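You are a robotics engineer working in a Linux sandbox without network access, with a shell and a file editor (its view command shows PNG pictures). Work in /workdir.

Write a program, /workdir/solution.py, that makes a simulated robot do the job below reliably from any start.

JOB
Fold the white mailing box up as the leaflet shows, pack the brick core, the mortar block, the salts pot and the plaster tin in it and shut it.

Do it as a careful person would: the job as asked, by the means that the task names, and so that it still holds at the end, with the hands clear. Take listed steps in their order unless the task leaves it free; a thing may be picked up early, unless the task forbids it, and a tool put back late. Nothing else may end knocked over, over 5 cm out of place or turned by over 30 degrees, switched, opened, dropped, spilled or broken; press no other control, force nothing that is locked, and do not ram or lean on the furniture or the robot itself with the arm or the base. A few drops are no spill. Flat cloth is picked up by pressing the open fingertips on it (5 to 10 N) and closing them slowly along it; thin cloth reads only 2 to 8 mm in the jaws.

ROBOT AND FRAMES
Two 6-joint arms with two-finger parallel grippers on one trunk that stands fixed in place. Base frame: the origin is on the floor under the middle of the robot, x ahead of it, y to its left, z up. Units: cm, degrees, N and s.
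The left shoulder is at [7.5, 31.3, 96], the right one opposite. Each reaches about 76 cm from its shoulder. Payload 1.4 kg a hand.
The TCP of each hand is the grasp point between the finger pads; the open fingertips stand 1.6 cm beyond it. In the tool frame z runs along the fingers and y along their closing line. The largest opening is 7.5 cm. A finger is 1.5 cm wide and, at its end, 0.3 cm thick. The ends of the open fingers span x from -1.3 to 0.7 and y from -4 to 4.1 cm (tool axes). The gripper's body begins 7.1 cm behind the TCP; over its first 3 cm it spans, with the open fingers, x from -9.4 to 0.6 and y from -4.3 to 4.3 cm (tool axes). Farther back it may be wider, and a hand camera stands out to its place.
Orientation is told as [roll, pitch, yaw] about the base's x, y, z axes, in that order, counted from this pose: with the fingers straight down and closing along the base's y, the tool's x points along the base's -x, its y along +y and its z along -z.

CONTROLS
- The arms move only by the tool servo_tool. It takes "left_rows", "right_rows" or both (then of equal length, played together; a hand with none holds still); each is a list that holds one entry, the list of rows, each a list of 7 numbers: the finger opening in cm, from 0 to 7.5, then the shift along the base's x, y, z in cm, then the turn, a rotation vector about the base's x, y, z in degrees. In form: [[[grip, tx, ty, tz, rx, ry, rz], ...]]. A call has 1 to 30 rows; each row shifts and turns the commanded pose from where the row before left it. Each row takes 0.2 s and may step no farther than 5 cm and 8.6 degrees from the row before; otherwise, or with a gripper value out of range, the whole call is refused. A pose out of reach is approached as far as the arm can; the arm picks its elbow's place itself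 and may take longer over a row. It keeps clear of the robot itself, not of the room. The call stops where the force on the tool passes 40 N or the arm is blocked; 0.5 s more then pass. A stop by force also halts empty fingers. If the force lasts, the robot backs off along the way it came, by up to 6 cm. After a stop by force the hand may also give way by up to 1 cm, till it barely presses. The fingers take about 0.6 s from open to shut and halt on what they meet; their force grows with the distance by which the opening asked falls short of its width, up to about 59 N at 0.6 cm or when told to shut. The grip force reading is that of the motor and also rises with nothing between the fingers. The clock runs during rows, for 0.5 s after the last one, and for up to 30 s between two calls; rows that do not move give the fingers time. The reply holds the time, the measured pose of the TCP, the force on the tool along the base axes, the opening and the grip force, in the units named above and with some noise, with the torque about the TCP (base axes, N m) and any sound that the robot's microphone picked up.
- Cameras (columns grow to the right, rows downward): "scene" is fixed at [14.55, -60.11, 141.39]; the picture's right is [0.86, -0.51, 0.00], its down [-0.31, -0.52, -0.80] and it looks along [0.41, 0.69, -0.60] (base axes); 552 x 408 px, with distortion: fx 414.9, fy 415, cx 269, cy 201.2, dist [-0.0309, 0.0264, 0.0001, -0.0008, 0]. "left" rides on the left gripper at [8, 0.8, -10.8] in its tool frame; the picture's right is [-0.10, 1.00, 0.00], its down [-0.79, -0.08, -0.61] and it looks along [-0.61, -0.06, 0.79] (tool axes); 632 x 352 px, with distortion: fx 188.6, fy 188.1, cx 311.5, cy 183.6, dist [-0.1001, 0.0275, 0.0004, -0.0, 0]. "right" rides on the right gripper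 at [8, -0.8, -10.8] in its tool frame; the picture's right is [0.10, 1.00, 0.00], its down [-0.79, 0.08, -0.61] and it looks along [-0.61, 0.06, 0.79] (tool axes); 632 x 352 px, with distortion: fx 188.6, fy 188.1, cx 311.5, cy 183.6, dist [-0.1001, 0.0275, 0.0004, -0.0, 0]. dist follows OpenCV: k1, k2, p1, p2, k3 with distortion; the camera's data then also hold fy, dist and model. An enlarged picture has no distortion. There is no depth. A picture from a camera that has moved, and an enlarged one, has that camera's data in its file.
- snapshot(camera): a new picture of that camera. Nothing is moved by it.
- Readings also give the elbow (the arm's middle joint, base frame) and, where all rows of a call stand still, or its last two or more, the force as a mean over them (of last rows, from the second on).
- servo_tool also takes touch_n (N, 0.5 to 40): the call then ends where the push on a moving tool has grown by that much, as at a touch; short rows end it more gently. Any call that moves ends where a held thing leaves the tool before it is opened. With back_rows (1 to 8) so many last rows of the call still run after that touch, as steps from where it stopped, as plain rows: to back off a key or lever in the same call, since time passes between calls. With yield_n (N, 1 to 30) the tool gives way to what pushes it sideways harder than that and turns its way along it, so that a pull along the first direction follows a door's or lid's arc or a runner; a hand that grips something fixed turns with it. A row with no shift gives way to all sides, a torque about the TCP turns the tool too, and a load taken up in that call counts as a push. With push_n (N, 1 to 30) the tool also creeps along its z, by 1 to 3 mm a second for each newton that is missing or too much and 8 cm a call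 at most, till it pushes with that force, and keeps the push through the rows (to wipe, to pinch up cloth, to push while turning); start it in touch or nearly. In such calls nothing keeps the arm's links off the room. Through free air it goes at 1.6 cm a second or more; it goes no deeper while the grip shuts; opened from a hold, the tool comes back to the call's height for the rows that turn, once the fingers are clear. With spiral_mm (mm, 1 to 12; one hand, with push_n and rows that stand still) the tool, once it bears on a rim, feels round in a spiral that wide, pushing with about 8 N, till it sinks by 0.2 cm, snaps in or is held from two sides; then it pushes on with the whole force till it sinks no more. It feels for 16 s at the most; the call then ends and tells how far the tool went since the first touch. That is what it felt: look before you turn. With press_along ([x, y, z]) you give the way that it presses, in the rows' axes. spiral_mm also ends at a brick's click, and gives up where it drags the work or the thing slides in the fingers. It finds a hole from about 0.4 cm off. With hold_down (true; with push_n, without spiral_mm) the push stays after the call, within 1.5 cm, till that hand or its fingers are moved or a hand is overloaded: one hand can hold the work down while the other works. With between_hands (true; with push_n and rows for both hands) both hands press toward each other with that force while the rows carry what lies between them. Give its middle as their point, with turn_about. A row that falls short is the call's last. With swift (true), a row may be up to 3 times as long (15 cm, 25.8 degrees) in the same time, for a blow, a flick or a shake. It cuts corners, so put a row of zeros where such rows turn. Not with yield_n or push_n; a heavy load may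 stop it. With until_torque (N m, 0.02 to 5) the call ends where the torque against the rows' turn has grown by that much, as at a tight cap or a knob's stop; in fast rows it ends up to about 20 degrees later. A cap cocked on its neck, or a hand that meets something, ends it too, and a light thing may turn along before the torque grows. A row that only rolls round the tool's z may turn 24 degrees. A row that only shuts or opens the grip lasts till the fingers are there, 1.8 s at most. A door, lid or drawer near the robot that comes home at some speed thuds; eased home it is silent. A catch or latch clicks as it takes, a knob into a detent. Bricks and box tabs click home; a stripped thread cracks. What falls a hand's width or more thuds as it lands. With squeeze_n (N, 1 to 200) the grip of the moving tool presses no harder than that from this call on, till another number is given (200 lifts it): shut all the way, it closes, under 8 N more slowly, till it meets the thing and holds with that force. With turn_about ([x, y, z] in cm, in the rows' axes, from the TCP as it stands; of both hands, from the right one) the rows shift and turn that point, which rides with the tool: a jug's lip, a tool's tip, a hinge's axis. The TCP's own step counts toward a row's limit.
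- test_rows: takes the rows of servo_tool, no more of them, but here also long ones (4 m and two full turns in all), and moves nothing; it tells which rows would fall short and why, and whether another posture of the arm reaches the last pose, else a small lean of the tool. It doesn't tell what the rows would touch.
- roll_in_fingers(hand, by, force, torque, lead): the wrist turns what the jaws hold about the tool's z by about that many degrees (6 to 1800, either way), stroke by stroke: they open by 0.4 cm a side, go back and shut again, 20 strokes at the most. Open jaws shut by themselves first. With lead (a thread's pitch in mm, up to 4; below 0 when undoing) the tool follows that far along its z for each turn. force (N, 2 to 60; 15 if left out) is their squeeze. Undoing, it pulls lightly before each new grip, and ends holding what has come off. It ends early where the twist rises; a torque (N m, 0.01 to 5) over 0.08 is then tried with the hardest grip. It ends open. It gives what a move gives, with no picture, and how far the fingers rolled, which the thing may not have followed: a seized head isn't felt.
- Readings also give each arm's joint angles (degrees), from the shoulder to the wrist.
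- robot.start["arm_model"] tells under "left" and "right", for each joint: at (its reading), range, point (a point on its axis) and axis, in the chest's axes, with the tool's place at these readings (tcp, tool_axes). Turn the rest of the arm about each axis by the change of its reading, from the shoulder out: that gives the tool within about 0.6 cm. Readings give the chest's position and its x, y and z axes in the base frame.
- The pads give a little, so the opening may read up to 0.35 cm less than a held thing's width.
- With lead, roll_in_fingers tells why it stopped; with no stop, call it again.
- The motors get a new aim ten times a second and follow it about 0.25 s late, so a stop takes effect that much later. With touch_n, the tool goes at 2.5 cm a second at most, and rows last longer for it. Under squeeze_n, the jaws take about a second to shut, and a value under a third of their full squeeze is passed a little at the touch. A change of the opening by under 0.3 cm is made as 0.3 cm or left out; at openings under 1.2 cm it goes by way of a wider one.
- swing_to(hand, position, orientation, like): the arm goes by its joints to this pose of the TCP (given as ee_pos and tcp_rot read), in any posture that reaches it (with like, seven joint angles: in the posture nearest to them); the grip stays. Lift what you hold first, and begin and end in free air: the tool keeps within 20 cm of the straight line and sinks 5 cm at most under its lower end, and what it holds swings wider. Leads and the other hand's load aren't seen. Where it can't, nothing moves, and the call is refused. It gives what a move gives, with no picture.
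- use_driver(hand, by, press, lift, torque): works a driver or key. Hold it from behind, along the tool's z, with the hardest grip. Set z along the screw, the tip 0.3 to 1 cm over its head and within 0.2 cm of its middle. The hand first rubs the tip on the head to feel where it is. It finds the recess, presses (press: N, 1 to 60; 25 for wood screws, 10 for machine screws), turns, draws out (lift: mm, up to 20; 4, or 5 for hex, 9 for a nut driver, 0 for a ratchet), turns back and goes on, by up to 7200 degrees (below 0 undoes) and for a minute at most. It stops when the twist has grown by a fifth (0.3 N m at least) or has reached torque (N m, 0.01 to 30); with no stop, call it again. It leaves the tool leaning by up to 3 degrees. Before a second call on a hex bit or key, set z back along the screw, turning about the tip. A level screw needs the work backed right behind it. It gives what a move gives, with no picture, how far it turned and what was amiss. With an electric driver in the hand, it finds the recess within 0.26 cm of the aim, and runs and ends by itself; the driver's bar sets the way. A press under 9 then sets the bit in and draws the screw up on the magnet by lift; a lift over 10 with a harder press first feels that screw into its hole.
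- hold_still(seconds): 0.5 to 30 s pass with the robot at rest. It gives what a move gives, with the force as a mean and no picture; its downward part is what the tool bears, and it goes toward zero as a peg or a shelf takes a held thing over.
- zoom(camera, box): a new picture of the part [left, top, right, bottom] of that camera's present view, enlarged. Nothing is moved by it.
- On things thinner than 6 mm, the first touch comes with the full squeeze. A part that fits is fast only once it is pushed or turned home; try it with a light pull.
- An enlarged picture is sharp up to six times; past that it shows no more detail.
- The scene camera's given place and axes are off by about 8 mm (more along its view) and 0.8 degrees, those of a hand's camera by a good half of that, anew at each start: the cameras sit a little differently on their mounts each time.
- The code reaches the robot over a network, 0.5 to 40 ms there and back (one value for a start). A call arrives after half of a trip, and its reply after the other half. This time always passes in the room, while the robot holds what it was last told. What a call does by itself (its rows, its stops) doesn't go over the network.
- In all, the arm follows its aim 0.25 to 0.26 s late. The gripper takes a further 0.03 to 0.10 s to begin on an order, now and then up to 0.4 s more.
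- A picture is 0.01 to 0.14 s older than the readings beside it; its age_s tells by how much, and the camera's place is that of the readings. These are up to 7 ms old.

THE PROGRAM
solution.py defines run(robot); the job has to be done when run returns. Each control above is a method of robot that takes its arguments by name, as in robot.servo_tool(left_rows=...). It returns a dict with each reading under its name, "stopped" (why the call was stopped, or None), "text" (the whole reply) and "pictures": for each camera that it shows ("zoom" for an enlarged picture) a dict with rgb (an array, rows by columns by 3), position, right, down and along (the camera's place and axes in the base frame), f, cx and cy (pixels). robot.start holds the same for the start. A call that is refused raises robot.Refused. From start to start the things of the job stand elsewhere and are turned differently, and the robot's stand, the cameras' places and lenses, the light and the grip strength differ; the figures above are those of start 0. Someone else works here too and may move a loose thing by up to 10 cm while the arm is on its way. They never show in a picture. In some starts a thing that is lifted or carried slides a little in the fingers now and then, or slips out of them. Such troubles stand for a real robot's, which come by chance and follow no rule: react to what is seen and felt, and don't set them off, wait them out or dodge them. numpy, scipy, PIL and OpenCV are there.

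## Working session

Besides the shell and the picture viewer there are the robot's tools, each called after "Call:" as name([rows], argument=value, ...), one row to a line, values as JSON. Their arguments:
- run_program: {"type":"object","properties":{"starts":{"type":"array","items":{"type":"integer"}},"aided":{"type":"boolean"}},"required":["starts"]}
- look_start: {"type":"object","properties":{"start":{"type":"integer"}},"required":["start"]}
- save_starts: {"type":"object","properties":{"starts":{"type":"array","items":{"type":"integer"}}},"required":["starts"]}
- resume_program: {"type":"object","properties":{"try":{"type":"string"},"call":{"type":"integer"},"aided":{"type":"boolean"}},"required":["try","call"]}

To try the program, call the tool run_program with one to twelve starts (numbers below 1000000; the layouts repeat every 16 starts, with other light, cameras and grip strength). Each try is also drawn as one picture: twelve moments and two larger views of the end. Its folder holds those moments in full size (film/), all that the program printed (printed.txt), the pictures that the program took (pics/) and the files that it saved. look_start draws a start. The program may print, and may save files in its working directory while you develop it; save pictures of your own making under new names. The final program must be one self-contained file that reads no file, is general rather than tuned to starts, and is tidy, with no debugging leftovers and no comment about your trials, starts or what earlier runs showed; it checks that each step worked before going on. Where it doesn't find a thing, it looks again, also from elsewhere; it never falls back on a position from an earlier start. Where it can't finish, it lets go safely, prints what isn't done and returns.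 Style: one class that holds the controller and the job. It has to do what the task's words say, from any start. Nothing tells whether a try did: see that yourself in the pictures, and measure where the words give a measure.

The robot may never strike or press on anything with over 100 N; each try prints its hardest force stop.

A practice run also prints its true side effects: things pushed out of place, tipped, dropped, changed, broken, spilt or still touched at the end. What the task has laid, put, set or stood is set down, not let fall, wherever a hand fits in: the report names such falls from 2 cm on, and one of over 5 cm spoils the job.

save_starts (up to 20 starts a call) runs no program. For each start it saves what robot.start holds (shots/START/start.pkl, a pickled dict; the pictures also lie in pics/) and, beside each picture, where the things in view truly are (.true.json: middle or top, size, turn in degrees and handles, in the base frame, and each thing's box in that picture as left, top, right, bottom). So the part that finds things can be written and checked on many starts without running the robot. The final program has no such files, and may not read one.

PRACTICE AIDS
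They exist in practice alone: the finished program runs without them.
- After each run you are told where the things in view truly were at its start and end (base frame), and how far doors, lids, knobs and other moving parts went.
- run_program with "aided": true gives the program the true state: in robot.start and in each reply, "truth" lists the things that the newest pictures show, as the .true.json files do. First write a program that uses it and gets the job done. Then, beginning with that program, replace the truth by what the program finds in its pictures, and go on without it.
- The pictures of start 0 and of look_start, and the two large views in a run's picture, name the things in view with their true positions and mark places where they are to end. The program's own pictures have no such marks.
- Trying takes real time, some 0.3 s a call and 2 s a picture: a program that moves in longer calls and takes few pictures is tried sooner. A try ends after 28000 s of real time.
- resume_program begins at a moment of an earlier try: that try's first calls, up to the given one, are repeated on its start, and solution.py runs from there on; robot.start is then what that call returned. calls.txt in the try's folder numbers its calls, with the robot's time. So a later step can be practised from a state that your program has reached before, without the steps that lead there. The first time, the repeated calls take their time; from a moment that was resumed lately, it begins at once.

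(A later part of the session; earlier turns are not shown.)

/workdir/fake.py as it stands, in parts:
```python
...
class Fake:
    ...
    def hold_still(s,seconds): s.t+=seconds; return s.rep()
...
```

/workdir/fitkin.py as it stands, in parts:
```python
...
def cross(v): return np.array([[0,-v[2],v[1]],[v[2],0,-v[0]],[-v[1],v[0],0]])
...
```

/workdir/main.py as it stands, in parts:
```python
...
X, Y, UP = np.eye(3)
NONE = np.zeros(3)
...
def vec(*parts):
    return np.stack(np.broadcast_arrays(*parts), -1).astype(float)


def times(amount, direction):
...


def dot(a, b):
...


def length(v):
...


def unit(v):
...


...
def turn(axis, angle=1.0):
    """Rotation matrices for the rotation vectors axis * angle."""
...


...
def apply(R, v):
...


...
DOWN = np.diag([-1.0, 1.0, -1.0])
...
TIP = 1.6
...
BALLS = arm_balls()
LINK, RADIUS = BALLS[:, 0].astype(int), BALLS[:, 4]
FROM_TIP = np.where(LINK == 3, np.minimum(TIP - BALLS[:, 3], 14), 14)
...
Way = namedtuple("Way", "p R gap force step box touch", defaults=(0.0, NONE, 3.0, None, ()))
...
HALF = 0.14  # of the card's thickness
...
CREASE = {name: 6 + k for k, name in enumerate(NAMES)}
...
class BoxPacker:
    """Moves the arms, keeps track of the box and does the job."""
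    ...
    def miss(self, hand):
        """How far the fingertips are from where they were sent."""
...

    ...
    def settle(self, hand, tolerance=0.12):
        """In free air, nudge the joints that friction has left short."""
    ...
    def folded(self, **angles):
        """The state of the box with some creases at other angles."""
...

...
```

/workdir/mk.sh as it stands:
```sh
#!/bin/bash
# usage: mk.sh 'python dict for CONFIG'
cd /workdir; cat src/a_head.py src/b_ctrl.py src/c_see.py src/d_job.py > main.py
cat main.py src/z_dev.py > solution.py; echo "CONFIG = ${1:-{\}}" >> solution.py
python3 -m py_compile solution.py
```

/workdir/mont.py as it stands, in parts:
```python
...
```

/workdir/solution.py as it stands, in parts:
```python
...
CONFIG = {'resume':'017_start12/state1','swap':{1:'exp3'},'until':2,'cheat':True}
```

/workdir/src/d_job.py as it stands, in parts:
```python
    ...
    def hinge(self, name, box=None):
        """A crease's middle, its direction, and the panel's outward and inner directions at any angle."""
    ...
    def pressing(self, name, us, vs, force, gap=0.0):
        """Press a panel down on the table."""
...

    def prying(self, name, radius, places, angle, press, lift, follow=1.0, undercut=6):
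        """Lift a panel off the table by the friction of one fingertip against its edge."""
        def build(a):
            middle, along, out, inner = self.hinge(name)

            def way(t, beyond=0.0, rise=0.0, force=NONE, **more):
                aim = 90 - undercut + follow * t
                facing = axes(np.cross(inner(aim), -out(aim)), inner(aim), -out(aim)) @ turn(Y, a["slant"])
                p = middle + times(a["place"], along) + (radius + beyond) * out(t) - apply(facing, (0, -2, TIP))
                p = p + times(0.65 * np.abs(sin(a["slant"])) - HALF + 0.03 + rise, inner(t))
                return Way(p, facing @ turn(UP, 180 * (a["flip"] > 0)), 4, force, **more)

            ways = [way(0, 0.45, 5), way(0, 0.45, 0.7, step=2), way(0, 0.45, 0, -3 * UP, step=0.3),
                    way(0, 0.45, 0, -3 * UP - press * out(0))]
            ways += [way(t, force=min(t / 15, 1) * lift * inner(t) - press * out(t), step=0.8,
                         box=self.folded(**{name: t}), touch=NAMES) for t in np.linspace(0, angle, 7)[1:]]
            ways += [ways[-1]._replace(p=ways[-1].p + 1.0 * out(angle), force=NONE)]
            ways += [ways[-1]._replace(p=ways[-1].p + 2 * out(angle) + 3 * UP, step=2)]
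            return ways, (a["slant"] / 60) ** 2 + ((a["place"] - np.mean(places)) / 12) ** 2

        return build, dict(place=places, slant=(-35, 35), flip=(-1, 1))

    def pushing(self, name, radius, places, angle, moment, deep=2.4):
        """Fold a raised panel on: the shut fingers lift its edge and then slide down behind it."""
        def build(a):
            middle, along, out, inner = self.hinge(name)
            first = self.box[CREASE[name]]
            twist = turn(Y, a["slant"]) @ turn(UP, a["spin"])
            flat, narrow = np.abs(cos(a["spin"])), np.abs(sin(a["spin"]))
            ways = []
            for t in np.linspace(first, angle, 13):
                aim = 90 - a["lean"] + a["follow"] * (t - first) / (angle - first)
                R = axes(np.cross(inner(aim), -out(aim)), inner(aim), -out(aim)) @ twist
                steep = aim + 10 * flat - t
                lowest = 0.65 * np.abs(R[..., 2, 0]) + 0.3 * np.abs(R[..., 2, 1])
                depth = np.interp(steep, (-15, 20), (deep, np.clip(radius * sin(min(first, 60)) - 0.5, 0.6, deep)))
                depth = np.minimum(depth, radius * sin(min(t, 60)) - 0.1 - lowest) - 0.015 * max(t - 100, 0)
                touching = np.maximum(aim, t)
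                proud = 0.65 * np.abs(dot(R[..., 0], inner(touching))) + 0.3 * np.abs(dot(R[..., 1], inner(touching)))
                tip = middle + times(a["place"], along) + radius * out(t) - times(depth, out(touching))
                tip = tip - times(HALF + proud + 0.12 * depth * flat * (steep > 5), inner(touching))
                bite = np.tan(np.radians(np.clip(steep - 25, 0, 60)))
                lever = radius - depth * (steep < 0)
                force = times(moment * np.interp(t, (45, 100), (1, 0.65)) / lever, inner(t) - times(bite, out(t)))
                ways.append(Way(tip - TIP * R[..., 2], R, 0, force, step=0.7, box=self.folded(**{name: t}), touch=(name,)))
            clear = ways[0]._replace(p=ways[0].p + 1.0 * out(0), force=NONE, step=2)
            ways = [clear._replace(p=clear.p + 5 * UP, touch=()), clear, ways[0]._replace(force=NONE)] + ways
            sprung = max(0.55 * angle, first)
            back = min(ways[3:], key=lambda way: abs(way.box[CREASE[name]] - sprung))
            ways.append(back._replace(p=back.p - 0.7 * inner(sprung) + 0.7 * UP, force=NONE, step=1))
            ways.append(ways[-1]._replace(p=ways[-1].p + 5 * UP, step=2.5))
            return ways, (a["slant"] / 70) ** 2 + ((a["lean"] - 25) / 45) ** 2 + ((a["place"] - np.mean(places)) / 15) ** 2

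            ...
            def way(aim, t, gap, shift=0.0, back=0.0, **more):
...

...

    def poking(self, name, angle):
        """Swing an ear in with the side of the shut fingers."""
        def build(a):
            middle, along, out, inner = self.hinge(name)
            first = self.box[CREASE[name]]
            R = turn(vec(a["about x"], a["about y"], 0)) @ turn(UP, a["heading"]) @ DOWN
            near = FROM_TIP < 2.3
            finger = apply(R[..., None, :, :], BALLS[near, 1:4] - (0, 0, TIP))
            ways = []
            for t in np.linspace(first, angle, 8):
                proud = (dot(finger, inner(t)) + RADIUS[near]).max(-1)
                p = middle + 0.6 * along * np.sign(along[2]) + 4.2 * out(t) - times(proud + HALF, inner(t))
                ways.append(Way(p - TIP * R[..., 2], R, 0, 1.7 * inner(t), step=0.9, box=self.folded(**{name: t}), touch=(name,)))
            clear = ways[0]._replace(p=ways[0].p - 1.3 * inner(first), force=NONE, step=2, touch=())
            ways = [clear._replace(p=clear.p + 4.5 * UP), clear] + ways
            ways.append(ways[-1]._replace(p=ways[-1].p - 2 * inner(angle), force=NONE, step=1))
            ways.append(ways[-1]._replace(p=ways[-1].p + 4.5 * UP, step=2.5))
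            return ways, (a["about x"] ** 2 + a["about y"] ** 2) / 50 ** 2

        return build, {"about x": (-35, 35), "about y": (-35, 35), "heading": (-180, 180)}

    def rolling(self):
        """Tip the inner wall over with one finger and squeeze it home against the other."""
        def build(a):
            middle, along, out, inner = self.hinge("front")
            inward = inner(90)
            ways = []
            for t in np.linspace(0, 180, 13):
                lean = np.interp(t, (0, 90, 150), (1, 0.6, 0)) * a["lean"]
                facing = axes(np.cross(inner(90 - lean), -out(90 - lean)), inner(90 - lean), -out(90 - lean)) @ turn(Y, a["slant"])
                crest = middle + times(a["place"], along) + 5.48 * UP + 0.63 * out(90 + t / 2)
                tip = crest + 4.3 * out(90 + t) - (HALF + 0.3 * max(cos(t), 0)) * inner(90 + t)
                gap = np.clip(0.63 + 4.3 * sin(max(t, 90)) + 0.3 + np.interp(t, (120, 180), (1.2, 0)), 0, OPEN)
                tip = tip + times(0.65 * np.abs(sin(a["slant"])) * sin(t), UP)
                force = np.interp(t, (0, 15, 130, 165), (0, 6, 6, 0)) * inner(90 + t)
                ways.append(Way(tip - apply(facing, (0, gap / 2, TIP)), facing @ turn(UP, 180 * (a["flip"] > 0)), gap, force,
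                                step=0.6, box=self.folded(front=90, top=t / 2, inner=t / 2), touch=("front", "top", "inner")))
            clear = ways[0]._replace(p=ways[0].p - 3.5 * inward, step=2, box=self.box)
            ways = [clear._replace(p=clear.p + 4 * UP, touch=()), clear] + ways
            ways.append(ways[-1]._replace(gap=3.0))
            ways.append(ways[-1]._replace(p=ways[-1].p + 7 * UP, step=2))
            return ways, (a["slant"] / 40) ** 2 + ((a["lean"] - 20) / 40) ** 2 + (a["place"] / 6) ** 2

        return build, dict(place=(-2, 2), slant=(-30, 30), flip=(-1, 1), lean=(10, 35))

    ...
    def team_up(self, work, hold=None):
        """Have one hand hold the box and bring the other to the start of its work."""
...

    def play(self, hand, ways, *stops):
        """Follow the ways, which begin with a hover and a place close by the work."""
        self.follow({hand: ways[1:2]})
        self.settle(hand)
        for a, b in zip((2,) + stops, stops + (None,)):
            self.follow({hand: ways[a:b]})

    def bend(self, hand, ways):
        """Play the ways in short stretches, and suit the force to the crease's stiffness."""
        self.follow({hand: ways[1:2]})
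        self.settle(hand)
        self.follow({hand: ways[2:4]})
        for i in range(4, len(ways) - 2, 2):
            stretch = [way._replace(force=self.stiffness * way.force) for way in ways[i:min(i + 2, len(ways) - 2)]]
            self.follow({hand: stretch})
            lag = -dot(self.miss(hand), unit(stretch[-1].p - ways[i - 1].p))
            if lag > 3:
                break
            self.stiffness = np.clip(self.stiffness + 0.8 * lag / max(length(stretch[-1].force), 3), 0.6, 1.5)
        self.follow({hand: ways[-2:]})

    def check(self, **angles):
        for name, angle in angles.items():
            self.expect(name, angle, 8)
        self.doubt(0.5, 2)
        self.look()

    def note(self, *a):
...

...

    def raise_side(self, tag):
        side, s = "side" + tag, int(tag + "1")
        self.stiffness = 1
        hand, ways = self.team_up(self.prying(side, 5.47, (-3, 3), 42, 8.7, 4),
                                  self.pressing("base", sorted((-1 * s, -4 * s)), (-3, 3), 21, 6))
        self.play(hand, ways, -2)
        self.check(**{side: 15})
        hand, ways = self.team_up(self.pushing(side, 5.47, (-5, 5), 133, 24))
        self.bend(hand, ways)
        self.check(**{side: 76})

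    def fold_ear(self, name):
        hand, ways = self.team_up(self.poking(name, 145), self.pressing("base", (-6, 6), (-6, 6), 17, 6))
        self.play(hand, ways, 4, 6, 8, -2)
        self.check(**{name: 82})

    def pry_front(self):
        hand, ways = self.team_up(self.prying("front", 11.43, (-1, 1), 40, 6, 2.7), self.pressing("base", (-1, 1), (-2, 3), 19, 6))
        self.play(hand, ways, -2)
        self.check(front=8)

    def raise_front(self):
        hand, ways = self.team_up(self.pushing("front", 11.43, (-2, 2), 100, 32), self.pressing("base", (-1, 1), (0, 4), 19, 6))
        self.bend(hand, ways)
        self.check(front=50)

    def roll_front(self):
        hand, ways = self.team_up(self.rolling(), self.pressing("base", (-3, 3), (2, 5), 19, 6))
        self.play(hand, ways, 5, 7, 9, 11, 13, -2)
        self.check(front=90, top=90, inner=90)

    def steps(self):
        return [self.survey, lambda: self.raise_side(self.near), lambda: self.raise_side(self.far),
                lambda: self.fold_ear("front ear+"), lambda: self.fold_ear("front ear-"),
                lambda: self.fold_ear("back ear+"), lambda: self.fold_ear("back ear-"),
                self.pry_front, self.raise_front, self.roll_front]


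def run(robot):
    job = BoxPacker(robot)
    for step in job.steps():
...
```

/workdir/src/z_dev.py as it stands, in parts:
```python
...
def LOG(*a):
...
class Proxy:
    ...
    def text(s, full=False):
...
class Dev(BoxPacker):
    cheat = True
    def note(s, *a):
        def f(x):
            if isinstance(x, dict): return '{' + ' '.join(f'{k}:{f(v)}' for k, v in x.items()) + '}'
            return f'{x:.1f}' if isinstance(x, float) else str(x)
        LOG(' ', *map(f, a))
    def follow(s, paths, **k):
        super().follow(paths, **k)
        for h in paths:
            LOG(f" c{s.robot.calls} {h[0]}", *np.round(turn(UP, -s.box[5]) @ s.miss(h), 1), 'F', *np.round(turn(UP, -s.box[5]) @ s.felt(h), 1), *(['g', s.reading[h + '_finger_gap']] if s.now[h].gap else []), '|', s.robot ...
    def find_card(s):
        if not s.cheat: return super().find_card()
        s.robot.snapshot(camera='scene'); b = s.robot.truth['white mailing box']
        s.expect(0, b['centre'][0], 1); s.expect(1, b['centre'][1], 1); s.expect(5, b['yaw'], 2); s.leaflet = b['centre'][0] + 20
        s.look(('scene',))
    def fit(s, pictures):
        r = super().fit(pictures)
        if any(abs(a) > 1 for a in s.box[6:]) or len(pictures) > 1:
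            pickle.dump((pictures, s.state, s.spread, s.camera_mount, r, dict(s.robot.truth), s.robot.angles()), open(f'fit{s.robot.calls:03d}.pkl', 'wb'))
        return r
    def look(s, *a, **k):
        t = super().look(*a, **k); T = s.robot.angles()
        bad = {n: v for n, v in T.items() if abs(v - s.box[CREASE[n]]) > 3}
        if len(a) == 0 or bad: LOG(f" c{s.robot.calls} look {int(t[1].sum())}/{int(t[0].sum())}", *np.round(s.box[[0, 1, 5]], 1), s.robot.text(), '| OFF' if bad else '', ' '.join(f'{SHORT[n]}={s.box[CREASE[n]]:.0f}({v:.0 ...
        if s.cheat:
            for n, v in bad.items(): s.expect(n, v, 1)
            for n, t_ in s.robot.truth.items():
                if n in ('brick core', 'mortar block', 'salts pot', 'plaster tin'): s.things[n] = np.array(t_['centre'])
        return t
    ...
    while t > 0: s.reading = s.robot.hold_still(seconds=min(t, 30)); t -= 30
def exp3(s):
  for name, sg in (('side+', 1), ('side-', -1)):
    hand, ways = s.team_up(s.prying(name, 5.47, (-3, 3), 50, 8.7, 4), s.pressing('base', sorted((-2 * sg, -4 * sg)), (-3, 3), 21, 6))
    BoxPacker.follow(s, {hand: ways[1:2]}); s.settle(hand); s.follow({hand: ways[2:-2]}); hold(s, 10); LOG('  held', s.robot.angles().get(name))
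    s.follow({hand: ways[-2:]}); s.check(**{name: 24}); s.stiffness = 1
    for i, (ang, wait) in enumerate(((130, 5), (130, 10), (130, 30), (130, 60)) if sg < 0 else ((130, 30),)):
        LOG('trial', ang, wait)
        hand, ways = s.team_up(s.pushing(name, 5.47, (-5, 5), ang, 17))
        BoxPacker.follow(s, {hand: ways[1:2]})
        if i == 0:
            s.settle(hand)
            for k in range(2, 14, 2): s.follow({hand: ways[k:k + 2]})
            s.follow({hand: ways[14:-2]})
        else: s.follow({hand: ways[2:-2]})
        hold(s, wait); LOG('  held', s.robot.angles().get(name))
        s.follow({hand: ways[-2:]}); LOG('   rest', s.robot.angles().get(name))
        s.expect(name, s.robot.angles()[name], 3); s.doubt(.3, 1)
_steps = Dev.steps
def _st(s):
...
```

```bash
cd /workdir; cat runs/025_start12/log.txt | grep -v look | cut -c1-200
```

```text
== 1 <lambda> call 31
  plan left 1.9 {left:{place:2.5 slant:34.8 flip:0.9} right:{u:-3.9 v:-3.0 heading:74.0 lean:-34.0 tip:0.0}}
 c34 r -0.5 -0.3 0.2 F -0.8 0.3 -22.3 g 5.89 | at=44.7,-0.7,23/0
 c44 l 0.1 -0.3 0.5 F -9.0 1.0 -4.1 g 4.08 | s+=49 at=44.7,-0.6,23/0
  held 49.3
 c46 l 0.2 0.3 -0.2 F -2.2 1.5 1.6 g 4.0 | s+=26
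trial 130 30
  plan left 0.7 {left:{place:3.3 slant:24.4 spin:190.0 lean:-1.9 follow:-20.0}}
 c56 l -0.3 0.0 0.1 F -3.7 -0.9 -1.1 | s+=31
 c57 l -0.2 0.1 -0.1 F -3.2 -0.2 0.8 | s+=47
 c58 l 0.1 0.0 -0.3 F -3.0 -0.0 1.4 | s+=59
 c59 l 0.4 0.1 -0.3 F -2.8 -0.1 0.3 | s+=73
 c60 l -0.2 -0.0 0.1 F -3.2 -0.2 -1.1 | s+=95
 c61 l 0.5 0.0 0.1 F -3.7 -0.4 -1.2 | s+=99
 c62 l 1.3 -0.0 0.2 F -4.0 -0.7 -1.9 | s+=103
  held 108.5
 c64 l 0.3 -0.0 0.3 F 0.2 -1.0 -2.1 | s+=63
   rest 63.4
 c65 r 0.0 0.1 0.0 F -0.0 -0.1 0.1 g 5.91 | 
  plan left 6.7 {left:{place:-2.3 slant:-35.0 flip:-0.5} right:{u:3.1 v:-1.1 heading:102.6 lean:-25.2 tip:0.0}}
 c69 r -0.2 -0.2 0.9 F -0.9 0.1 -22.6 g 5.86 | 
, -4 * sg)), (-3, 3), 21, 6))
                 ~~~~~~~~~^^^^^^^^^^^^^^^^^^^^^^^^^^^^^^^^^^^^^^^^^^^^^^^^^^^^^^^^^^^^^^^^^^^^^^^^^^^^^^^^^^^^^^^^^^^^^^^^^^^^^^^^^^^
  File "solution.py", line 950, in team_up
    raise Setback("the hands can't get there")
<run_path>.Setback: the hands can't get there

== end call 69 s+=63 at=44.7,-0.6,23/0
```

```bash
cd /workdir
python3 - <<'E'
s=open('src/d_job.py').read()
s=s.replace("def prying(self, name, radius, places, angle, press, lift, follow=1.0, undercut=6):","def prying(self, name, radius, places, angle, press, lift, follow=0.6, undercut=6):")
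s=s.replace('''    def play(self, hand, ways, *stops):
        """Follow the ways, which begin with a hover and a place close by the work."""
        self.follow({hand: ways[1:2]})
        self.settle(hand)
        for a, b in zip((2,) + stops, stops + (None,)):
            self.follow({hand: ways[a:b]})
''','''    def play(self, hand, ways, *stops, dwell=0):
        """Follow the ways, which begin with a hover and a place close by the work."""
        self.follow({hand: ways[1:2]})
        self.settle(hand)
        for a, b in zip((2,) + stops, stops + (-2,)):
            self.follow({hand: ways[a:b]})
        self.dwell(dwell)
        self.follow({hand: ways[-2:]})

    def dwell(self, seconds):
        """A crease that is held for a while springs back less."""
        if seconds:
            self.reading = self.robot.hold_still(seconds=seconds)
''')
s=s.replace("def bend(self, hand, ways):","def bend(self, hand, ways, dwell=0):").replace("0.6, 1.5)\n","0.6, 1.7)\n        self.dwell(dwell)\n")
a=s.index('    def raise_side(')
s=s[:a]+'''    def raise_side(self, tag):
        side, s = "side" + tag, int(tag + "1")
        self.stiffness = 1
        hand, ways = self.team_up(self.prying(side, 5.47, (-4, 4), 47, 8.7, 4),
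                                  self.pressing("base", sorted((-1 * s, -5.5 * s)), (-3.5, 3.5), 21, 6))
        self.play(hand, ways, dwell=8)
        self.check(**{side: 24})
        hand, ways = self.team_up(self.pushing(side, 5.47, (-5, 5), 135, 18))
        self.bend(hand, ways, dwell=12)
        self.check(**{side: 76})

    def fold_ear(self, name):
        hand, ways = self.team_up(self.poking(name, 152), self.pressing("base", (-6, 6), (-6, 6), 15, 6))
        self.play(hand, ways, 5, 8, dwell=12)
        self.check(**{name: 88})

    def right_side(self, tag):
        side, s = "side" + tag, int(tag + "1")
        hand, ways = self.team_up(self.pushing(side, 5.47, (-5, 5), 95, 18), self.pressing("base", (-6, 6), (-5, 5), 15, 6))
        self.play(hand, ways)
        self.check(**{side: 78})

    def pry_front(self):
        hand, ways = self.team_up(self.prying("front", 11.43, (-2, 2), 40, 6, 2.7), self.pressing("base", (-2, 2), (-2, 3), 19, 6))
        self.play(hand, ways, 6, 8, dwell=8)
        self.check(front=14, top=5, inner=5)

    def raise_front(self):
        hand, ways = self.team_up(self.pushing("front", 11.43, (-2, 2), 100, 26, 4.5), self.pressing("base", (-2, 2), (0, 4), 19, 6))
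        self.bend(hand, ways, dwell=10)
        self.check(front=50)

    def roll_front(self):
        hand, ways = self.team_up(self.rolling(), self.pressing("base", (-3, 3), (2, 5), 19, 6))
        self.play(hand, ways, 5, 7, 9, 11, 13)
        self.check(front=90, top=90, inner=90)

    def steps(self):
        return [self.survey, lambda: self.raise_side(self.near), lambda: self.raise_side(self.far),
                lambda: self.fold_ear("front ear+"), lambda: self.fold_ear("front ear-"),
                lambda: self.fold_ear("back ear+"), lambda: self.fold_ear("back ear-"),
                lambda: self.right_side("+"), lambda: self.right_side("-"),
                self.pry_front, self.raise_front, self.roll_front]


def run(robot):
    job = BoxPacker(robot)
    for step in job.steps():
        step()
'''
open('src/d_job.py','w').write(s)
s=open('src/z_dev.py').read()
a=s.index('def exp3'); b=s.index('_steps = Dev.steps')
s=s[:a]+s[b:]
s=s.replace("    def find_card(s):","""    def dwell(s, t):
        super().dwell(t)
        if t: LOG(f' c{s.robot.calls} held', s.robot.text())
    def find_card(s):""")
s=s.replace("""            LOG(f" c{s.robot.calls} {h[0]}", *""","""            if s.now[h].step >= 2 and not s.now[h].force.any() and length(s.miss(h)) < 0.7:
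                t = s.robot.text()
                if t: LOG(f" c{s.robot.calls} {h[0]} |", t)
                continue
            LOG(f" c{s.robot.calls} {h[0]}", *""")
s=s.replace("if len(a) == 0 or bad: LOG(","if bad: LOG(")
s=s.replace("""    def note(s, *a):
""","""    def note(s, *a):
        if a[0] == 'plan' and a[2] < 3 and not CONFIG.get('verbose'): a = a[:3]
""")
open('src/z_dev.py','w').write(s)
E
./mk.sh "{'resume':'017_start12/state1','until':10,'cheat':True}"
```

```text
(no output)
```

Call:
resume_program(try="017_start12", call=31, aided=true)

```text
start 12: the program ran to its end; ended at 433 s after 224 calls; force stops 0; side effects: lab box is still touched; picture: runs/026_start12/film.png
truly, at the start (base frame, cm): white mailing box middle [44.7, -0.7, 74.1], turned 23.0 degrees; brick core middle [41.2, 47.7, 75.4], turned -167.0 degrees; white mailing box inside top [44.7, -0.5, 74.3], turned 23.0 degrees; mortar block middle [61.8, 45.7, 75.4], turned 29.0 degrees; salts pot middle [58.8, -26.2, 75.5], turned 160.0 degrees; plaster tin middle [33.2, -27.1, 75.3], turned -158.0 degrees; white mailing box left side middle [32.8, -5.7, 74.1], turned to 0.0 degrees (shut 90.0, open 0.0); white mailing box left front ear middle [36.8, -15.1, 74.1], turned to -0.0 degrees (shut 90.0, open 0.0); white mailing box left back ear middle [28.9, 3.8, 74.1], turned to 0.0 degrees (shut 90.0, open 0.0); white mailing box front wall middle [48.8, -10.3, 74.1], turned to -0.0 degrees (shut 90.0, open 0.0); white mailing box wall top middle [50.0, -13.1, 74.1], turned to -0.0 degrees (shut 90.0, open 0.0); white mailing box left lid wing middle [25.9, 13.8, 74.1], turned to 0.0 degrees (shut 90.0, open 0.0); white mailing box lid middle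 [36.9, 18.1, 74.1], turned to 0.0 degrees (shut 90.0, open 0.0); white mailing box inner wall middle [51.1, -15.9, 74.1], turned to -0.0 degrees (shut 90.0, open 0.0); white mailing box lid flap middle [33.2, 26.8, 74.1], turned to 0.0 degrees (shut 90.0, open 0.0); white mailing box back wall middle [40.7, 9.0, 74.1], turned to -0.0 degrees (shut 90.0, open 0.0)
truly, at the end (base frame, cm): white mailing box middle [45.2, -0.6, 74.1], turned 24.0 degrees; brick core middle [41.2, 47.7, 75.4], turned -167.0 degrees; white mailing box inside top [45.1, -0.4, 74.3], turned 24.0 degrees; mortar block middle [61.8, 45.7, 75.4], turned 29.0 degrees; salts pot middle [58.8, -26.2, 75.5], turned 160.0 degrees; plaster tin middle [33.2, -27.1, 75.3], turned -158.0 degrees; white mailing box back wall middle [41.0, 9.0, 74.1], turned to 0.0 degrees (shut 90.0, open 0.0); white mailing box left back ear middle [34.0, 2.4, 78.0], turned to 91.6 degrees (shut 90.0, open 0.0); white mailing box right back ear middle [49.5, 9.6, 77.6], turned to 85.6 degrees (shut 90.0, open 0.0); white mailing box inner wall middle [51.7, -15.4, 75.7], turned to -1.0 degrees (shut 90.0, open 0.0); white mailing box left side middle [34.6, -5.2, 76.5], turned to 58.2 degrees (shut 90.0, open 0.0); white mailing box right side middle [55.2, 3.8, 76.8], turned to 75.3 degrees (shut 90.0, open 0.0); white mailing box wall top middle [50.6, -12.9, 74.4], turned to 26.6 degrees (shut 90.0, open 0.0); white mailing box front wall middle [49.4, -10.1, 74.2], turned to 0.6 degrees (shut 90.0, open 0.0); white mailing box left front ear middle [39.8, -10.8, 78.0], turned to 93.0 degrees (shut 90.0, open 0.0); white mailing box right front ear middle [59.3, -5.6, 76.8], turned to 0.1 degrees (shut 90.0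, open 0.0)
truly, parts that move: white mailing box left side turns from 90 (shut) to 0 (open) degrees: 0 at the start, 0 to 108.7 on the way, 58.2 at the end; white mailing box left front ear turns from 90 (shut) to 0 (open) degrees: -0 at the start, -0 to 155.7 on the way, 93 at the end; white mailing box left back ear turns from 90 (shut) to 0 (open) degrees: 0 at the start, -1.9 to 153.5 on the way, 91.6 at the end; white mailing box front wall turns from 90 (shut) to 0 (open) degrees: -0 at the start, -2.2 to 1.9 on the way, 0.6 at the end; white mailing box wall top turns from 90 (shut) to 0 (open) degrees: -0 at the start, -0 to 33.2 on the way, 26.6 at the end; white mailing box left lid wing turns from 90 (shut) to 0 (open) degrees: 0 at the start, 0 to 0 on the way, 0 at the end; white mailing box lid turns from 90 (shut) to 0 (open) degrees: 0 at the start, 0 to 0 on the way, -0 at the end; white mailing box inner wall turns from 90 (shut) to 0 (open) degrees: -0 at the start, -1.1 to 14.2 on the way, -1 at the end
```

```bash
cd /workdir; cat runs/026_start12/log.txt | cut -c1-200
```

```text
== 1 <lambda> call 31
  plan right 1.0
 c34 l 0.1 -0.1 0.4 F 0.4 0.5 -21.4 g 5.86 | at=44.7,-0.7,23/0
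 c44 r -0.4 -0.5 -0.5 F 9.3 0.4 -2.1 g 4.0 | s-=40 at=45.0,-0.6,23/0
 c45 held at=45.1,-0.5,23/0
 c46 r | s-=20
  plan right 0.1
 c58 r -0.1 -0.0 -0.2 F 2.4 -0.5 3.4 | 
 c59 r 0.0 -0.0 0.1 F 3.5 0.5 -0.1 | s-=42
 c60 r -0.6 -0.0 -0.3 F 3.6 0.3 0.4 | s-=53
 c61 r 0.7 -0.1 0.3 F 3.4 -0.3 1.2 | s-=91
 c62 r 0.8 -0.0 0.4 F 2.9 -0.2 -0.4 | s-=106
 c63 r -0.4 -0.3 -0.5 F 2.6 0.1 -1.3 | s-=109
 c64 r -2.1 -0.4 -1.5 F 4.2 0.4 -2.7 | s-=105
 c65 held at=45.2,-0.5,23/0
 c66 r | s-=58
== 2 <lambda> call 69
  plan left 1.0
 c74 r -0.1 0.0 0.7 F -1.3 -0.3 -22.7 g 6.05 | 
 c83 l 0.4 -0.2 0.4 F -8.9 -0.1 -4.3 g 4.0 | s+=45 at=45.1,-0.5,24/0
 c84 held 
 c85 l | s+=23
  plan left 0.7
 c98 l -0.4 0.0 0.4 F -3.8 -1.1 -0.7 | s+=32
 c99 l -0.2 0.1 -0.1 F -3.2 -0.4 1.0 | s+=44
 c100 l 0.2 0.1 -0.3 F -2.8 -0.4 1.4 | s+=59
 c101 l 0.0 0.1 0.1 F -2.8 -0.0 0.8 | s+=80
 c102 l -0.0 0.1 0.4 F -3.9 -0.5 -0.8 | s+=94
 c103 l 0.4 0.0 0.2 F -3.8 -0.3 -0.9 | s+=104
 c104 l 0.8 -0.0 0.3 F -3.5 -0.3 -1.8 | s+=119
 c105 held s+=128
 c106 l | s+=75
== 3 <lambda> call 109
  plan right 1.6
 c114 l -0.2 0.2 0.4 F 1.7 -3.2 -20.3 g 5.89 | 
 c119 r | at=45.2,-0.5,24/0
 c124 r 0.5 0.2 0.3 F -2.1 0.9 0.5 | front=-2 fe+=13 s+=106 at=45.2,-0.5,24/1
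 c125 r 0.3 1.0 0.1 F -1.1 0.2 1.1 | front=0 fe+=0 s+=75 at=45.2,-0.5,24/0
 c126 r 0.7 0.6 0.5 F -0.0 0.0 0.2 | 
 c127 held at=45.2,-0.6,24/0
 c131 look 405/496 45.5 -0.3 24.2  | OFF fe+=82(0)
== 4 <lambda> call 131
  plan right 0.3
 c136 l 0.3 -0.1 0.2 F 0.1 -0.7 -17.0 g 5.89 | 
 c146 r 0.1 0.2 -0.1 F 0.5 0.4 1.7 | fe-=40 s-=67
 c147 r -0.5 0.4 -0.3 F -0.5 0.3 1.4 | fe-=115 s-=53
 c148 r -1.0 -0.0 -0.3 F -0.6 0.8 -1.3 | fe-=155 s-=47
 c149 held 
 c150 r | fe-=94
 c153 look 364/458 45.4 -0.3 24.1  | OFF s-=61(47) fe-=88(94)
== 5 <lambda> call 153
  plan left 0.6
 c158 r -0.3 0.0 0.5 F -0.5 -0.3 -16.8 g 6.02 | 
 c168 l -0.3 -0.3 -0.1 F -0.9 -0.4 1.0 | be+=42 s+=85
 c169 l 0.6 -0.5 0.4 F 0.3 -1.9 -1.2 | be+=118 s+=75
 c170 l 0.8 -0.2 0.3 F 0.5 -0.8 -0.5 | be+=143 s+=62
 c171 held 
 c172 l | be+=86
 c175 look 421/504 45.6 -0.2 24.3  | OFF be+=93(86) s+=77(63)
== 6 <lambda> call 175
  plan left 0.9
 c180 r -0.3 -0.2 0.7 F -0.4 0.2 -16.8 g 6.02 | 
 c185 l -1.0 0.2 0.3 F 1.0 -2.9 -4.5 | be-=-2 s-=26
 c190 l 0.6 -0.9 0.6 F 0.4 -1.7 -0.7 | be-=48 s-=60
 c191 l 0.0 -0.3 0.2 F -0.2 -1.6 -0.4 | be-=114 s-=51
 c192 l -0.2 -0.0 0.1 F -0.8 -1.9 -2.6 | be-=153 s-=47
 c193 held 
 c194 l | be-=92
== 7 <lambda> call 197
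  plan left 1.3
 c202 r -0.1 -0.1 0.5 F -0.5 -0.2 -17.2 g 6.02 | 
 c212 l 0.2 -0.2 -0.0 F -4.1 0.3 0.5 | s+=92
 c213 l | s+=75
 c216 look 502/566 45.6 -0.0 24.4  | OFF s+=79(75)
== 8 <lambda> call 216
  plan right 0.6
 c221 l 0.1 -0.1 0.4 F 0.5 -0.7 -17.5 g 5.89 | 
 c229 r -0.4 0.1 0.0 F 5.0 -0.4 -1.4 | s-=92
 c230 r | s-=58
== 9 pry_front call 233
  plan right 1.0
 c238 l -0.2 0.1 0.5 F 1.5 -2.0 -23.4 g 5.89 | 
 c248 r -0.3 0.1 -0.4 F 0.2 6.1 1.8 g 3.97 | front=2 inner=10 top=11
 c249 r -0.4 0.7 -0.5 F 0.0 5.6 1.2 g 3.97 | inner=14 top=33
 c250 r -0.2 3.2 -1.0 F -0.2 1.7 -0.9 g 3.89 | inner=-1 top=27
 c251 held 
 c255 look 453/521 45.6 -0.2 24.2  | OFF front=5(1) top=8(27) inner=9(-1)
== end call 255 front=1 inner=-1 be-=92 fe-=93 s-=58 be+=86 s+=75 top=27 at=45.2,-0.6,24/0
```

```bash
cd /workdir
python3 - <<'E'
s=open('src/d_job.py').read()
a=s.index('    def poking('); b=s.index('    def rolling(')
s=s[:a]+'''    def poking(self, name, angle):
        """Swing an ear in with the shut fingers, low down, so that its wall is hardly pushed."""
        def build(a):
            middle, along, out, inner = self.hinge(name)
            first = self.box[CREASE[name]]
            along = along * np.sign(along[2])
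            finger = BALLS[FROM_TIP < 4.3, 1:4] - (0, 0, TIP)
            ways, dislike = [], (a["about x"] ** 2 + a["about y"] ** 2) / 60 ** 2
            for t in np.linspace(first, angle, 10):
                heading = a["heading"] + a["follow"] * (t - first) * np.cross(out(0), inner(0))[2]
                R = turn(vec(a["about x"], a["about y"], 0)) @ turn(UP, heading) @ DOWN
                facing = unit(inner(t) * (1, 1, 0))
                proud = dot(apply(R[..., None, :, :], finger), facing) + RADIUS[FROM_TIP < 4.3]
                dislike = dislike + np.maximum(proud.max(-1) - 1.1, 0) / 4
                proud = proud[..., finger[:, 2] > -1.2].max(-1)
                p = middle - 1.3 * along + 4.4 * out(t) - times(proud + HALF, facing)
                ways.append(Way(p - TIP * R[..., 2], R, 0, np.interp(t, (30, 90), (1.7, 1.1)) * facing, step=0.9,
                                box=self.folded(**{name: t}), touch=(name,)))
            clear = ways[0]._replace(p=ways[0].p - (1.4 + 4 * length(along[:2])) * unit(inner(first) * (1, 1, 0)),
                                     force=NONE, step=2, touch=())
            ways = [clear._replace(p=clear.p + 5.5 * UP), clear] + ways
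            back = min(ways[2:], key=lambda way: abs(way.box[CREASE[name]] - 0.6 * angle))
            ways.append(back._replace(p=back.p - 1.2 * inner(0.6 * angle), force=NONE, step=1))
            ways.append(ways[-1]._replace(p=ways[-1].p + 5.5 * UP, step=2.5))
            return ways, dislike

        return build, {"about x": (-35, 35), "about y": (-35, 35), "heading": (-180, 180), "follow": (0, 0.8)}

'''+s[b:]
a=s.index('    def bend('); b=s.index('    def check(')
s=s[:a]+'''    def bend(self, hand, ways, dwell=0):
        """Play the ways in short stretches, each aimed farther by what the one before fell short."""
        self.follow({hand: ways[1:2]})
        self.settle(hand)
        self.follow({hand: ways[2:4]})
        work, ahead = ways[4:-2], NONE
        stretches = [work[i:i + 2] for i in range(0, len(work), 2)]
        for i, stretch in enumerate(stretches + [work[-1:]] * 2):
            self.follow({hand: [way._replace(p=way.p + ahead) for way in stretch]})
            short = -ahead - self.miss(hand)
            if length(short) > 3 or (i >= len(stretches) - 1 and length(short) < 0.4):
                break
            ahead = 0.85 * ahead + 0.7 * short
        self.dwell(dwell)
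        self.follow({hand: ways[-2:]})

'''+s[b:]
s=s.replace("np.interp(t, (45, 100), (1, 0.65))","np.interp(t, (45, 90), (1, 0.72))").replace("moment, deep=2.4)","moment, deep=2.0)").replace(" - 0.015 * max(t - 100, 0)","")
s=s.replace("        self.stiffness = 1\n","").replace("self.play(hand, ways, 5, 8, dwell=12)","self.bend(hand, ways, dwell=12)")
s=s.replace("(a[\"slant\"] / 70) ** 2 + ((a[\"lean\"] - 25) / 45) ** 2 +","(a[\"slant\"] / 70) ** 2 + ((a[\"lean\"] - 25) / 45) ** 2 + ((aim - 100) / 70) ** 2 +")
open('src/d_job.py','w').write(s)
s=open('src/z_dev.py').read()
s=s.replace("""    def dwell(s, t):
        super().dwell(t)
        if t: LOG(f' c{s.robot.calls} held', s.robot.text())
""","""    def dwell(s, t):
        super().dwell(t)
        if t or s.quiet: LOG(f' c{s.robot.calls} held', *np.round(s.miss(s.last), 1), s.robot.text())
    quiet = False
    def bend(s, *a, **k):
        s.quiet = not CONFIG.get('verbose')
        try: super().bend(*a, **k)
        finally: s.quiet = False
        LOG(f' c{s.robot.calls} rest', s.robot.text())
""").replace("""        for h in paths:
            if s.now""","""        for h in paths:
            s.last = h
            if s.quiet: continue
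            if s.now""")
s=s.replace("len(pictures) > 1:","len(pictures) > 1:").replace("if any(abs(a) > 1 for a in s.box[6:]) or len(pictures) > 1:","if CONFIG.get('dump') and len(pictures) > 1:")
open('src/z_dev.py','w').write(s)
E
rm runs/02[3-5]*/fit*.pkl; df -h /workdir | tail -1; ./mk.sh "{'resume':'017_start12/state1','until':10,'cheat':True}"; python3 fake.py 12 | grep -E "plan|Error|Set" | cut -c1-220 | tr '\n' ' '
```

```text
/dev/vda        252G  2.3G   79G   3% /
  plan right 1.0   plan right 0.1   plan left 1.0   plan left 0.9   plan right 2.0   plan right 0.7   plan left 1.1   plan left 1.8   plan left 1.0   plan right 0.6   plan right 1.1 
```

Call:
resume_program(try="017_start12", call=31, aided=true)

```text
start 12: the program ran to its end; ended at 446 s after 222 calls; force stops 0; side effects: lab box is still touched; picture: runs/027_start12/film.png
truly, at the start (base frame, cm): white mailing box middle [44.7, -0.7, 74.1], turned 23.0 degrees; brick core middle [41.2, 47.7, 75.4], turned -167.0 degrees; white mailing box inside top [44.7, -0.5, 74.3], turned 23.0 degrees; mortar block middle [61.8, 45.7, 75.4], turned 29.0 degrees; salts pot middle [58.8, -26.2, 75.5], turned 160.0 degrees; plaster tin middle [33.2, -27.1, 75.3], turned -158.0 degrees; white mailing box left side middle [32.8, -5.7, 74.1], turned to 0.0 degrees (shut 90.0, open 0.0); white mailing box left front ear middle [36.8, -15.1, 74.1], turned to -0.0 degrees (shut 90.0, open 0.0); white mailing box left back ear middle [28.9, 3.8, 74.1], turned to 0.0 degrees (shut 90.0, open 0.0); white mailing box front wall middle [48.8, -10.3, 74.1], turned to -0.0 degrees (shut 90.0, open 0.0); white mailing box wall top middle [50.0, -13.1, 74.1], turned to -0.0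 degrees (shut 90.0, open 0.0); white mailing box left lid wing middle [25.9, 13.8, 74.1], turned to 0.0 degrees (shut 90.0, open 0.0); white mailing box lid middle [36.9, 18.1, 74.1], turned to 0.0 degrees (shut 90.0, open 0.0); white mailing box inner wall middle [51.1, -15.9, 74.1], turned to -0.0 degrees (shut 90.0, open 0.0); white mailing box lid flap middle [33.2, 26.8, 74.1], turned to 0.0 degrees (shut 90.0, open 0.0); white mailing box back wall middle [40.7, 9.0, 74.1], turned to -0.0 degrees (shut 90.0, open 0.0)
truly, at the end (base frame, cm): white mailing box middle [45.1, -0.6, 74.1], turned 24.0 degrees; brick core middle [41.2, 47.7, 75.4], turned -167.0 degrees; white mailing box inside top [45.0, -0.4, 74.3], turned 24.0 degrees; mortar block middle [61.8, 45.7, 75.4], turned 29.0 degrees; salts pot middle [58.8, -26.2, 75.5], turned 160.0 degrees; plaster tin middle [33.2, -27.1, 75.3], turned -158.0 degrees; white mailing box back wall middle [40.8, 8.9, 74.1], turned to 0.0 degrees (shut 90.0, open 0.0); white mailing box left back ear middle [35.0, 3.0, 77.3], turned to 88.8 degrees (shut 90.0, open 0.0); white mailing box right side middle [56.8, 4.7, 74.1], turned to 0.0 degrees (shut 90.0, open 0.0); white mailing box inner wall middle [51.8, -15.6, 75.4], turned to -1.0 degrees (shut 90.0, open 0.0); white mailing box right back ear middle [52.6, 14.1, 74.1], turned to 0.0 degrees (shut 90.0, open 0.0); white mailing box wall top middle [50.6, -12.8, 75.0], turned to -1.3 degrees (shut 90.0, open 0.0); white mailing box left side middle [35.4, -4.9, 76.9], turned to 80.6 degrees (shut 90.0, open 0.0); white mailing box front wall middle [49.3, -10.1, 74.6], turned to 8.9 degrees (shut 90.0, open 0.0); white mailing box left front ear middle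 [41.0, -10.3, 77.3], turned to 91.2 degrees (shut 90.0, open 0.0); white mailing box lid middle [36.7, 18.0, 74.2], turned to -0.0 degrees (shut 90.0, open 0.0)
truly, parts that move: white mailing box left side turns from 90 (shut) to 0 (open) degrees: 0 at the start, 0 to 135 on the way, 80.6 at the end; white mailing box left front ear turns from 90 (shut) to 0 (open) degrees: -0 at the start, -1.4 to 152.8 on the way, 91.2 at the end; white mailing box left back ear turns from 90 (shut) to 0 (open) degrees: 0 at the start, -1.3 to 148.9 on the way, 88.8 at the end; white mailing box front wall turns from 90 (shut) to 0 (open) degrees: -0 at the start, -0 to 27.1 on the way, 8.9 at the end; white mailing box wall top turns from 90 (shut) to 0 (open) degrees: -0 at the start, -1.3 to 13.9 on the way, -1.3 at the end; white mailing box left lid wing turns from 90 (shut) to 0 (open) degrees: 0 at the start, 0 to 0 on the way, 0 at the end; white mailing box lid turns from 90 (shut) to 0 (open) degrees: 0 at the start, 0 to 0 on the way, -0 at the end; white mailing box inner wall turns from 90 (shut) to 0 (open) degrees: -0 at the start, -1 to 12.8 on the way, -1 at the end
```

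```bash
cd /workdir; cat runs/027_start12/log.txt | grep -v ' g [56]' | cut -c1-200
```

```text
== 1 <lambda> call 31
  plan right 1.0
 c42 r -0.5 -0.6 -0.8 F 9.1 0.2 -1.7 g 4.0 | s-=36 at=45.1,-0.6,24/0
 c43 held -0.2 -0.7 -0.8 at=45.2,-0.5,24/0
 c44 r | s-=16
  plan right 0.1
 c66 held 1.3 0.8 0.6 s-=135
 c67 rest s-=80
== 2 <lambda> call 70
  plan left 1.1
 c81 l -5.2 0.0 -2.1 F -0.8 -0.7 -6.4 g 3.97 | at=45.0,-0.6,25/0
 c82 held -4.8 -2.1 -2.1 
 c86 look 363/386 45.2 -0.1 25.0  | OFF s+=7(0)
  plan left 0.7
 c98 held -3.4 -1.7 -0.7 at=45.0,-0.6,24/0
 c99 rest 
 c102 look 331/489 45.1 -0.3 24.7  | OFF s+=84(0)
== 3 <lambda> call 102
  plan right 3.0
 c122 held -0.6 0.6 -0.2 
 c123 rest 
 c126 look 442/535 45.2 -0.3 24.7  | OFF fe+=88(-0)
== 4 <lambda> call 126
  plan right 0.6
 c146 held -0.7 -0.0 -0.1 fe-=153 s-=72
 c147 rest fe-=91
 c150 look 363/437 45.3 -0.3 24.7  | OFF s-=81(72) fe-=84(91)
== 5 <lambda> call 150
  plan left 0.5
 c170 held 0.4 -0.5 0.6 
 c171 rest 
 c174 look 468/532 45.3 -0.2 24.9  | OFF be+=89(0)
== 6 <lambda> call 174
  plan left 1.5
 c193 held -0.0 -0.2 0.2 be-=149
 c194 rest be-=89
== 7 <lambda> call 197
  plan left 1.4
 c211 l -1.8 0.2 -0.8 F 0.5 -1.1 -0.6 | 
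 c215 look 395/488 45.4 -0.1 25.1  | OFF s+=53(0)
== 8 <lambda> call 215
  plan right 0.4
 c230 r -0.3 0.3 -0.1 F 5.0 -0.5 -1.9 | s-=92
 c231 r | s-=81
== 9 pry_front call 234
  plan right 0.8
 c246 r -0.3 0.2 0.1 F 0.4 6.1 0.6 g 3.94 | front=8 inner=6 top=6
 c247 r -0.3 0.3 -0.1 F 0.4 6.2 -0.6 g 3.94 | front=14 inner=12 top=13 at=45.1,-0.6,24/0
 c248 r -0.3 0.4 0.0 F 0.2 5.7 -2.1 g 3.94 | front=27
 c249 held -0.5 0.3 0.1 
 c250 r | front=9 inner=-1 top=-1
== end call 253 front=9 inner=-1 be-=89 fe-=91 s-=81 top=-1 at=45.1,-0.6,24/0
```

```bash
cd /workdir; ls runs/026_start12/pics | grep png | tail -12 | tr '\n' ' '; python3 mont.py /tmp/m.png 2 1.2 $(ls runs/026_start12/pics/*.png | tail -10 | head -6)
```

```text
255_left.png 256_right.png 262_scene.png 263_left.png 264_right.png 268_left.png 271_scene.png 272_left.png 273_right.png 284_scene.png 285_left.png 286_right.png 
```

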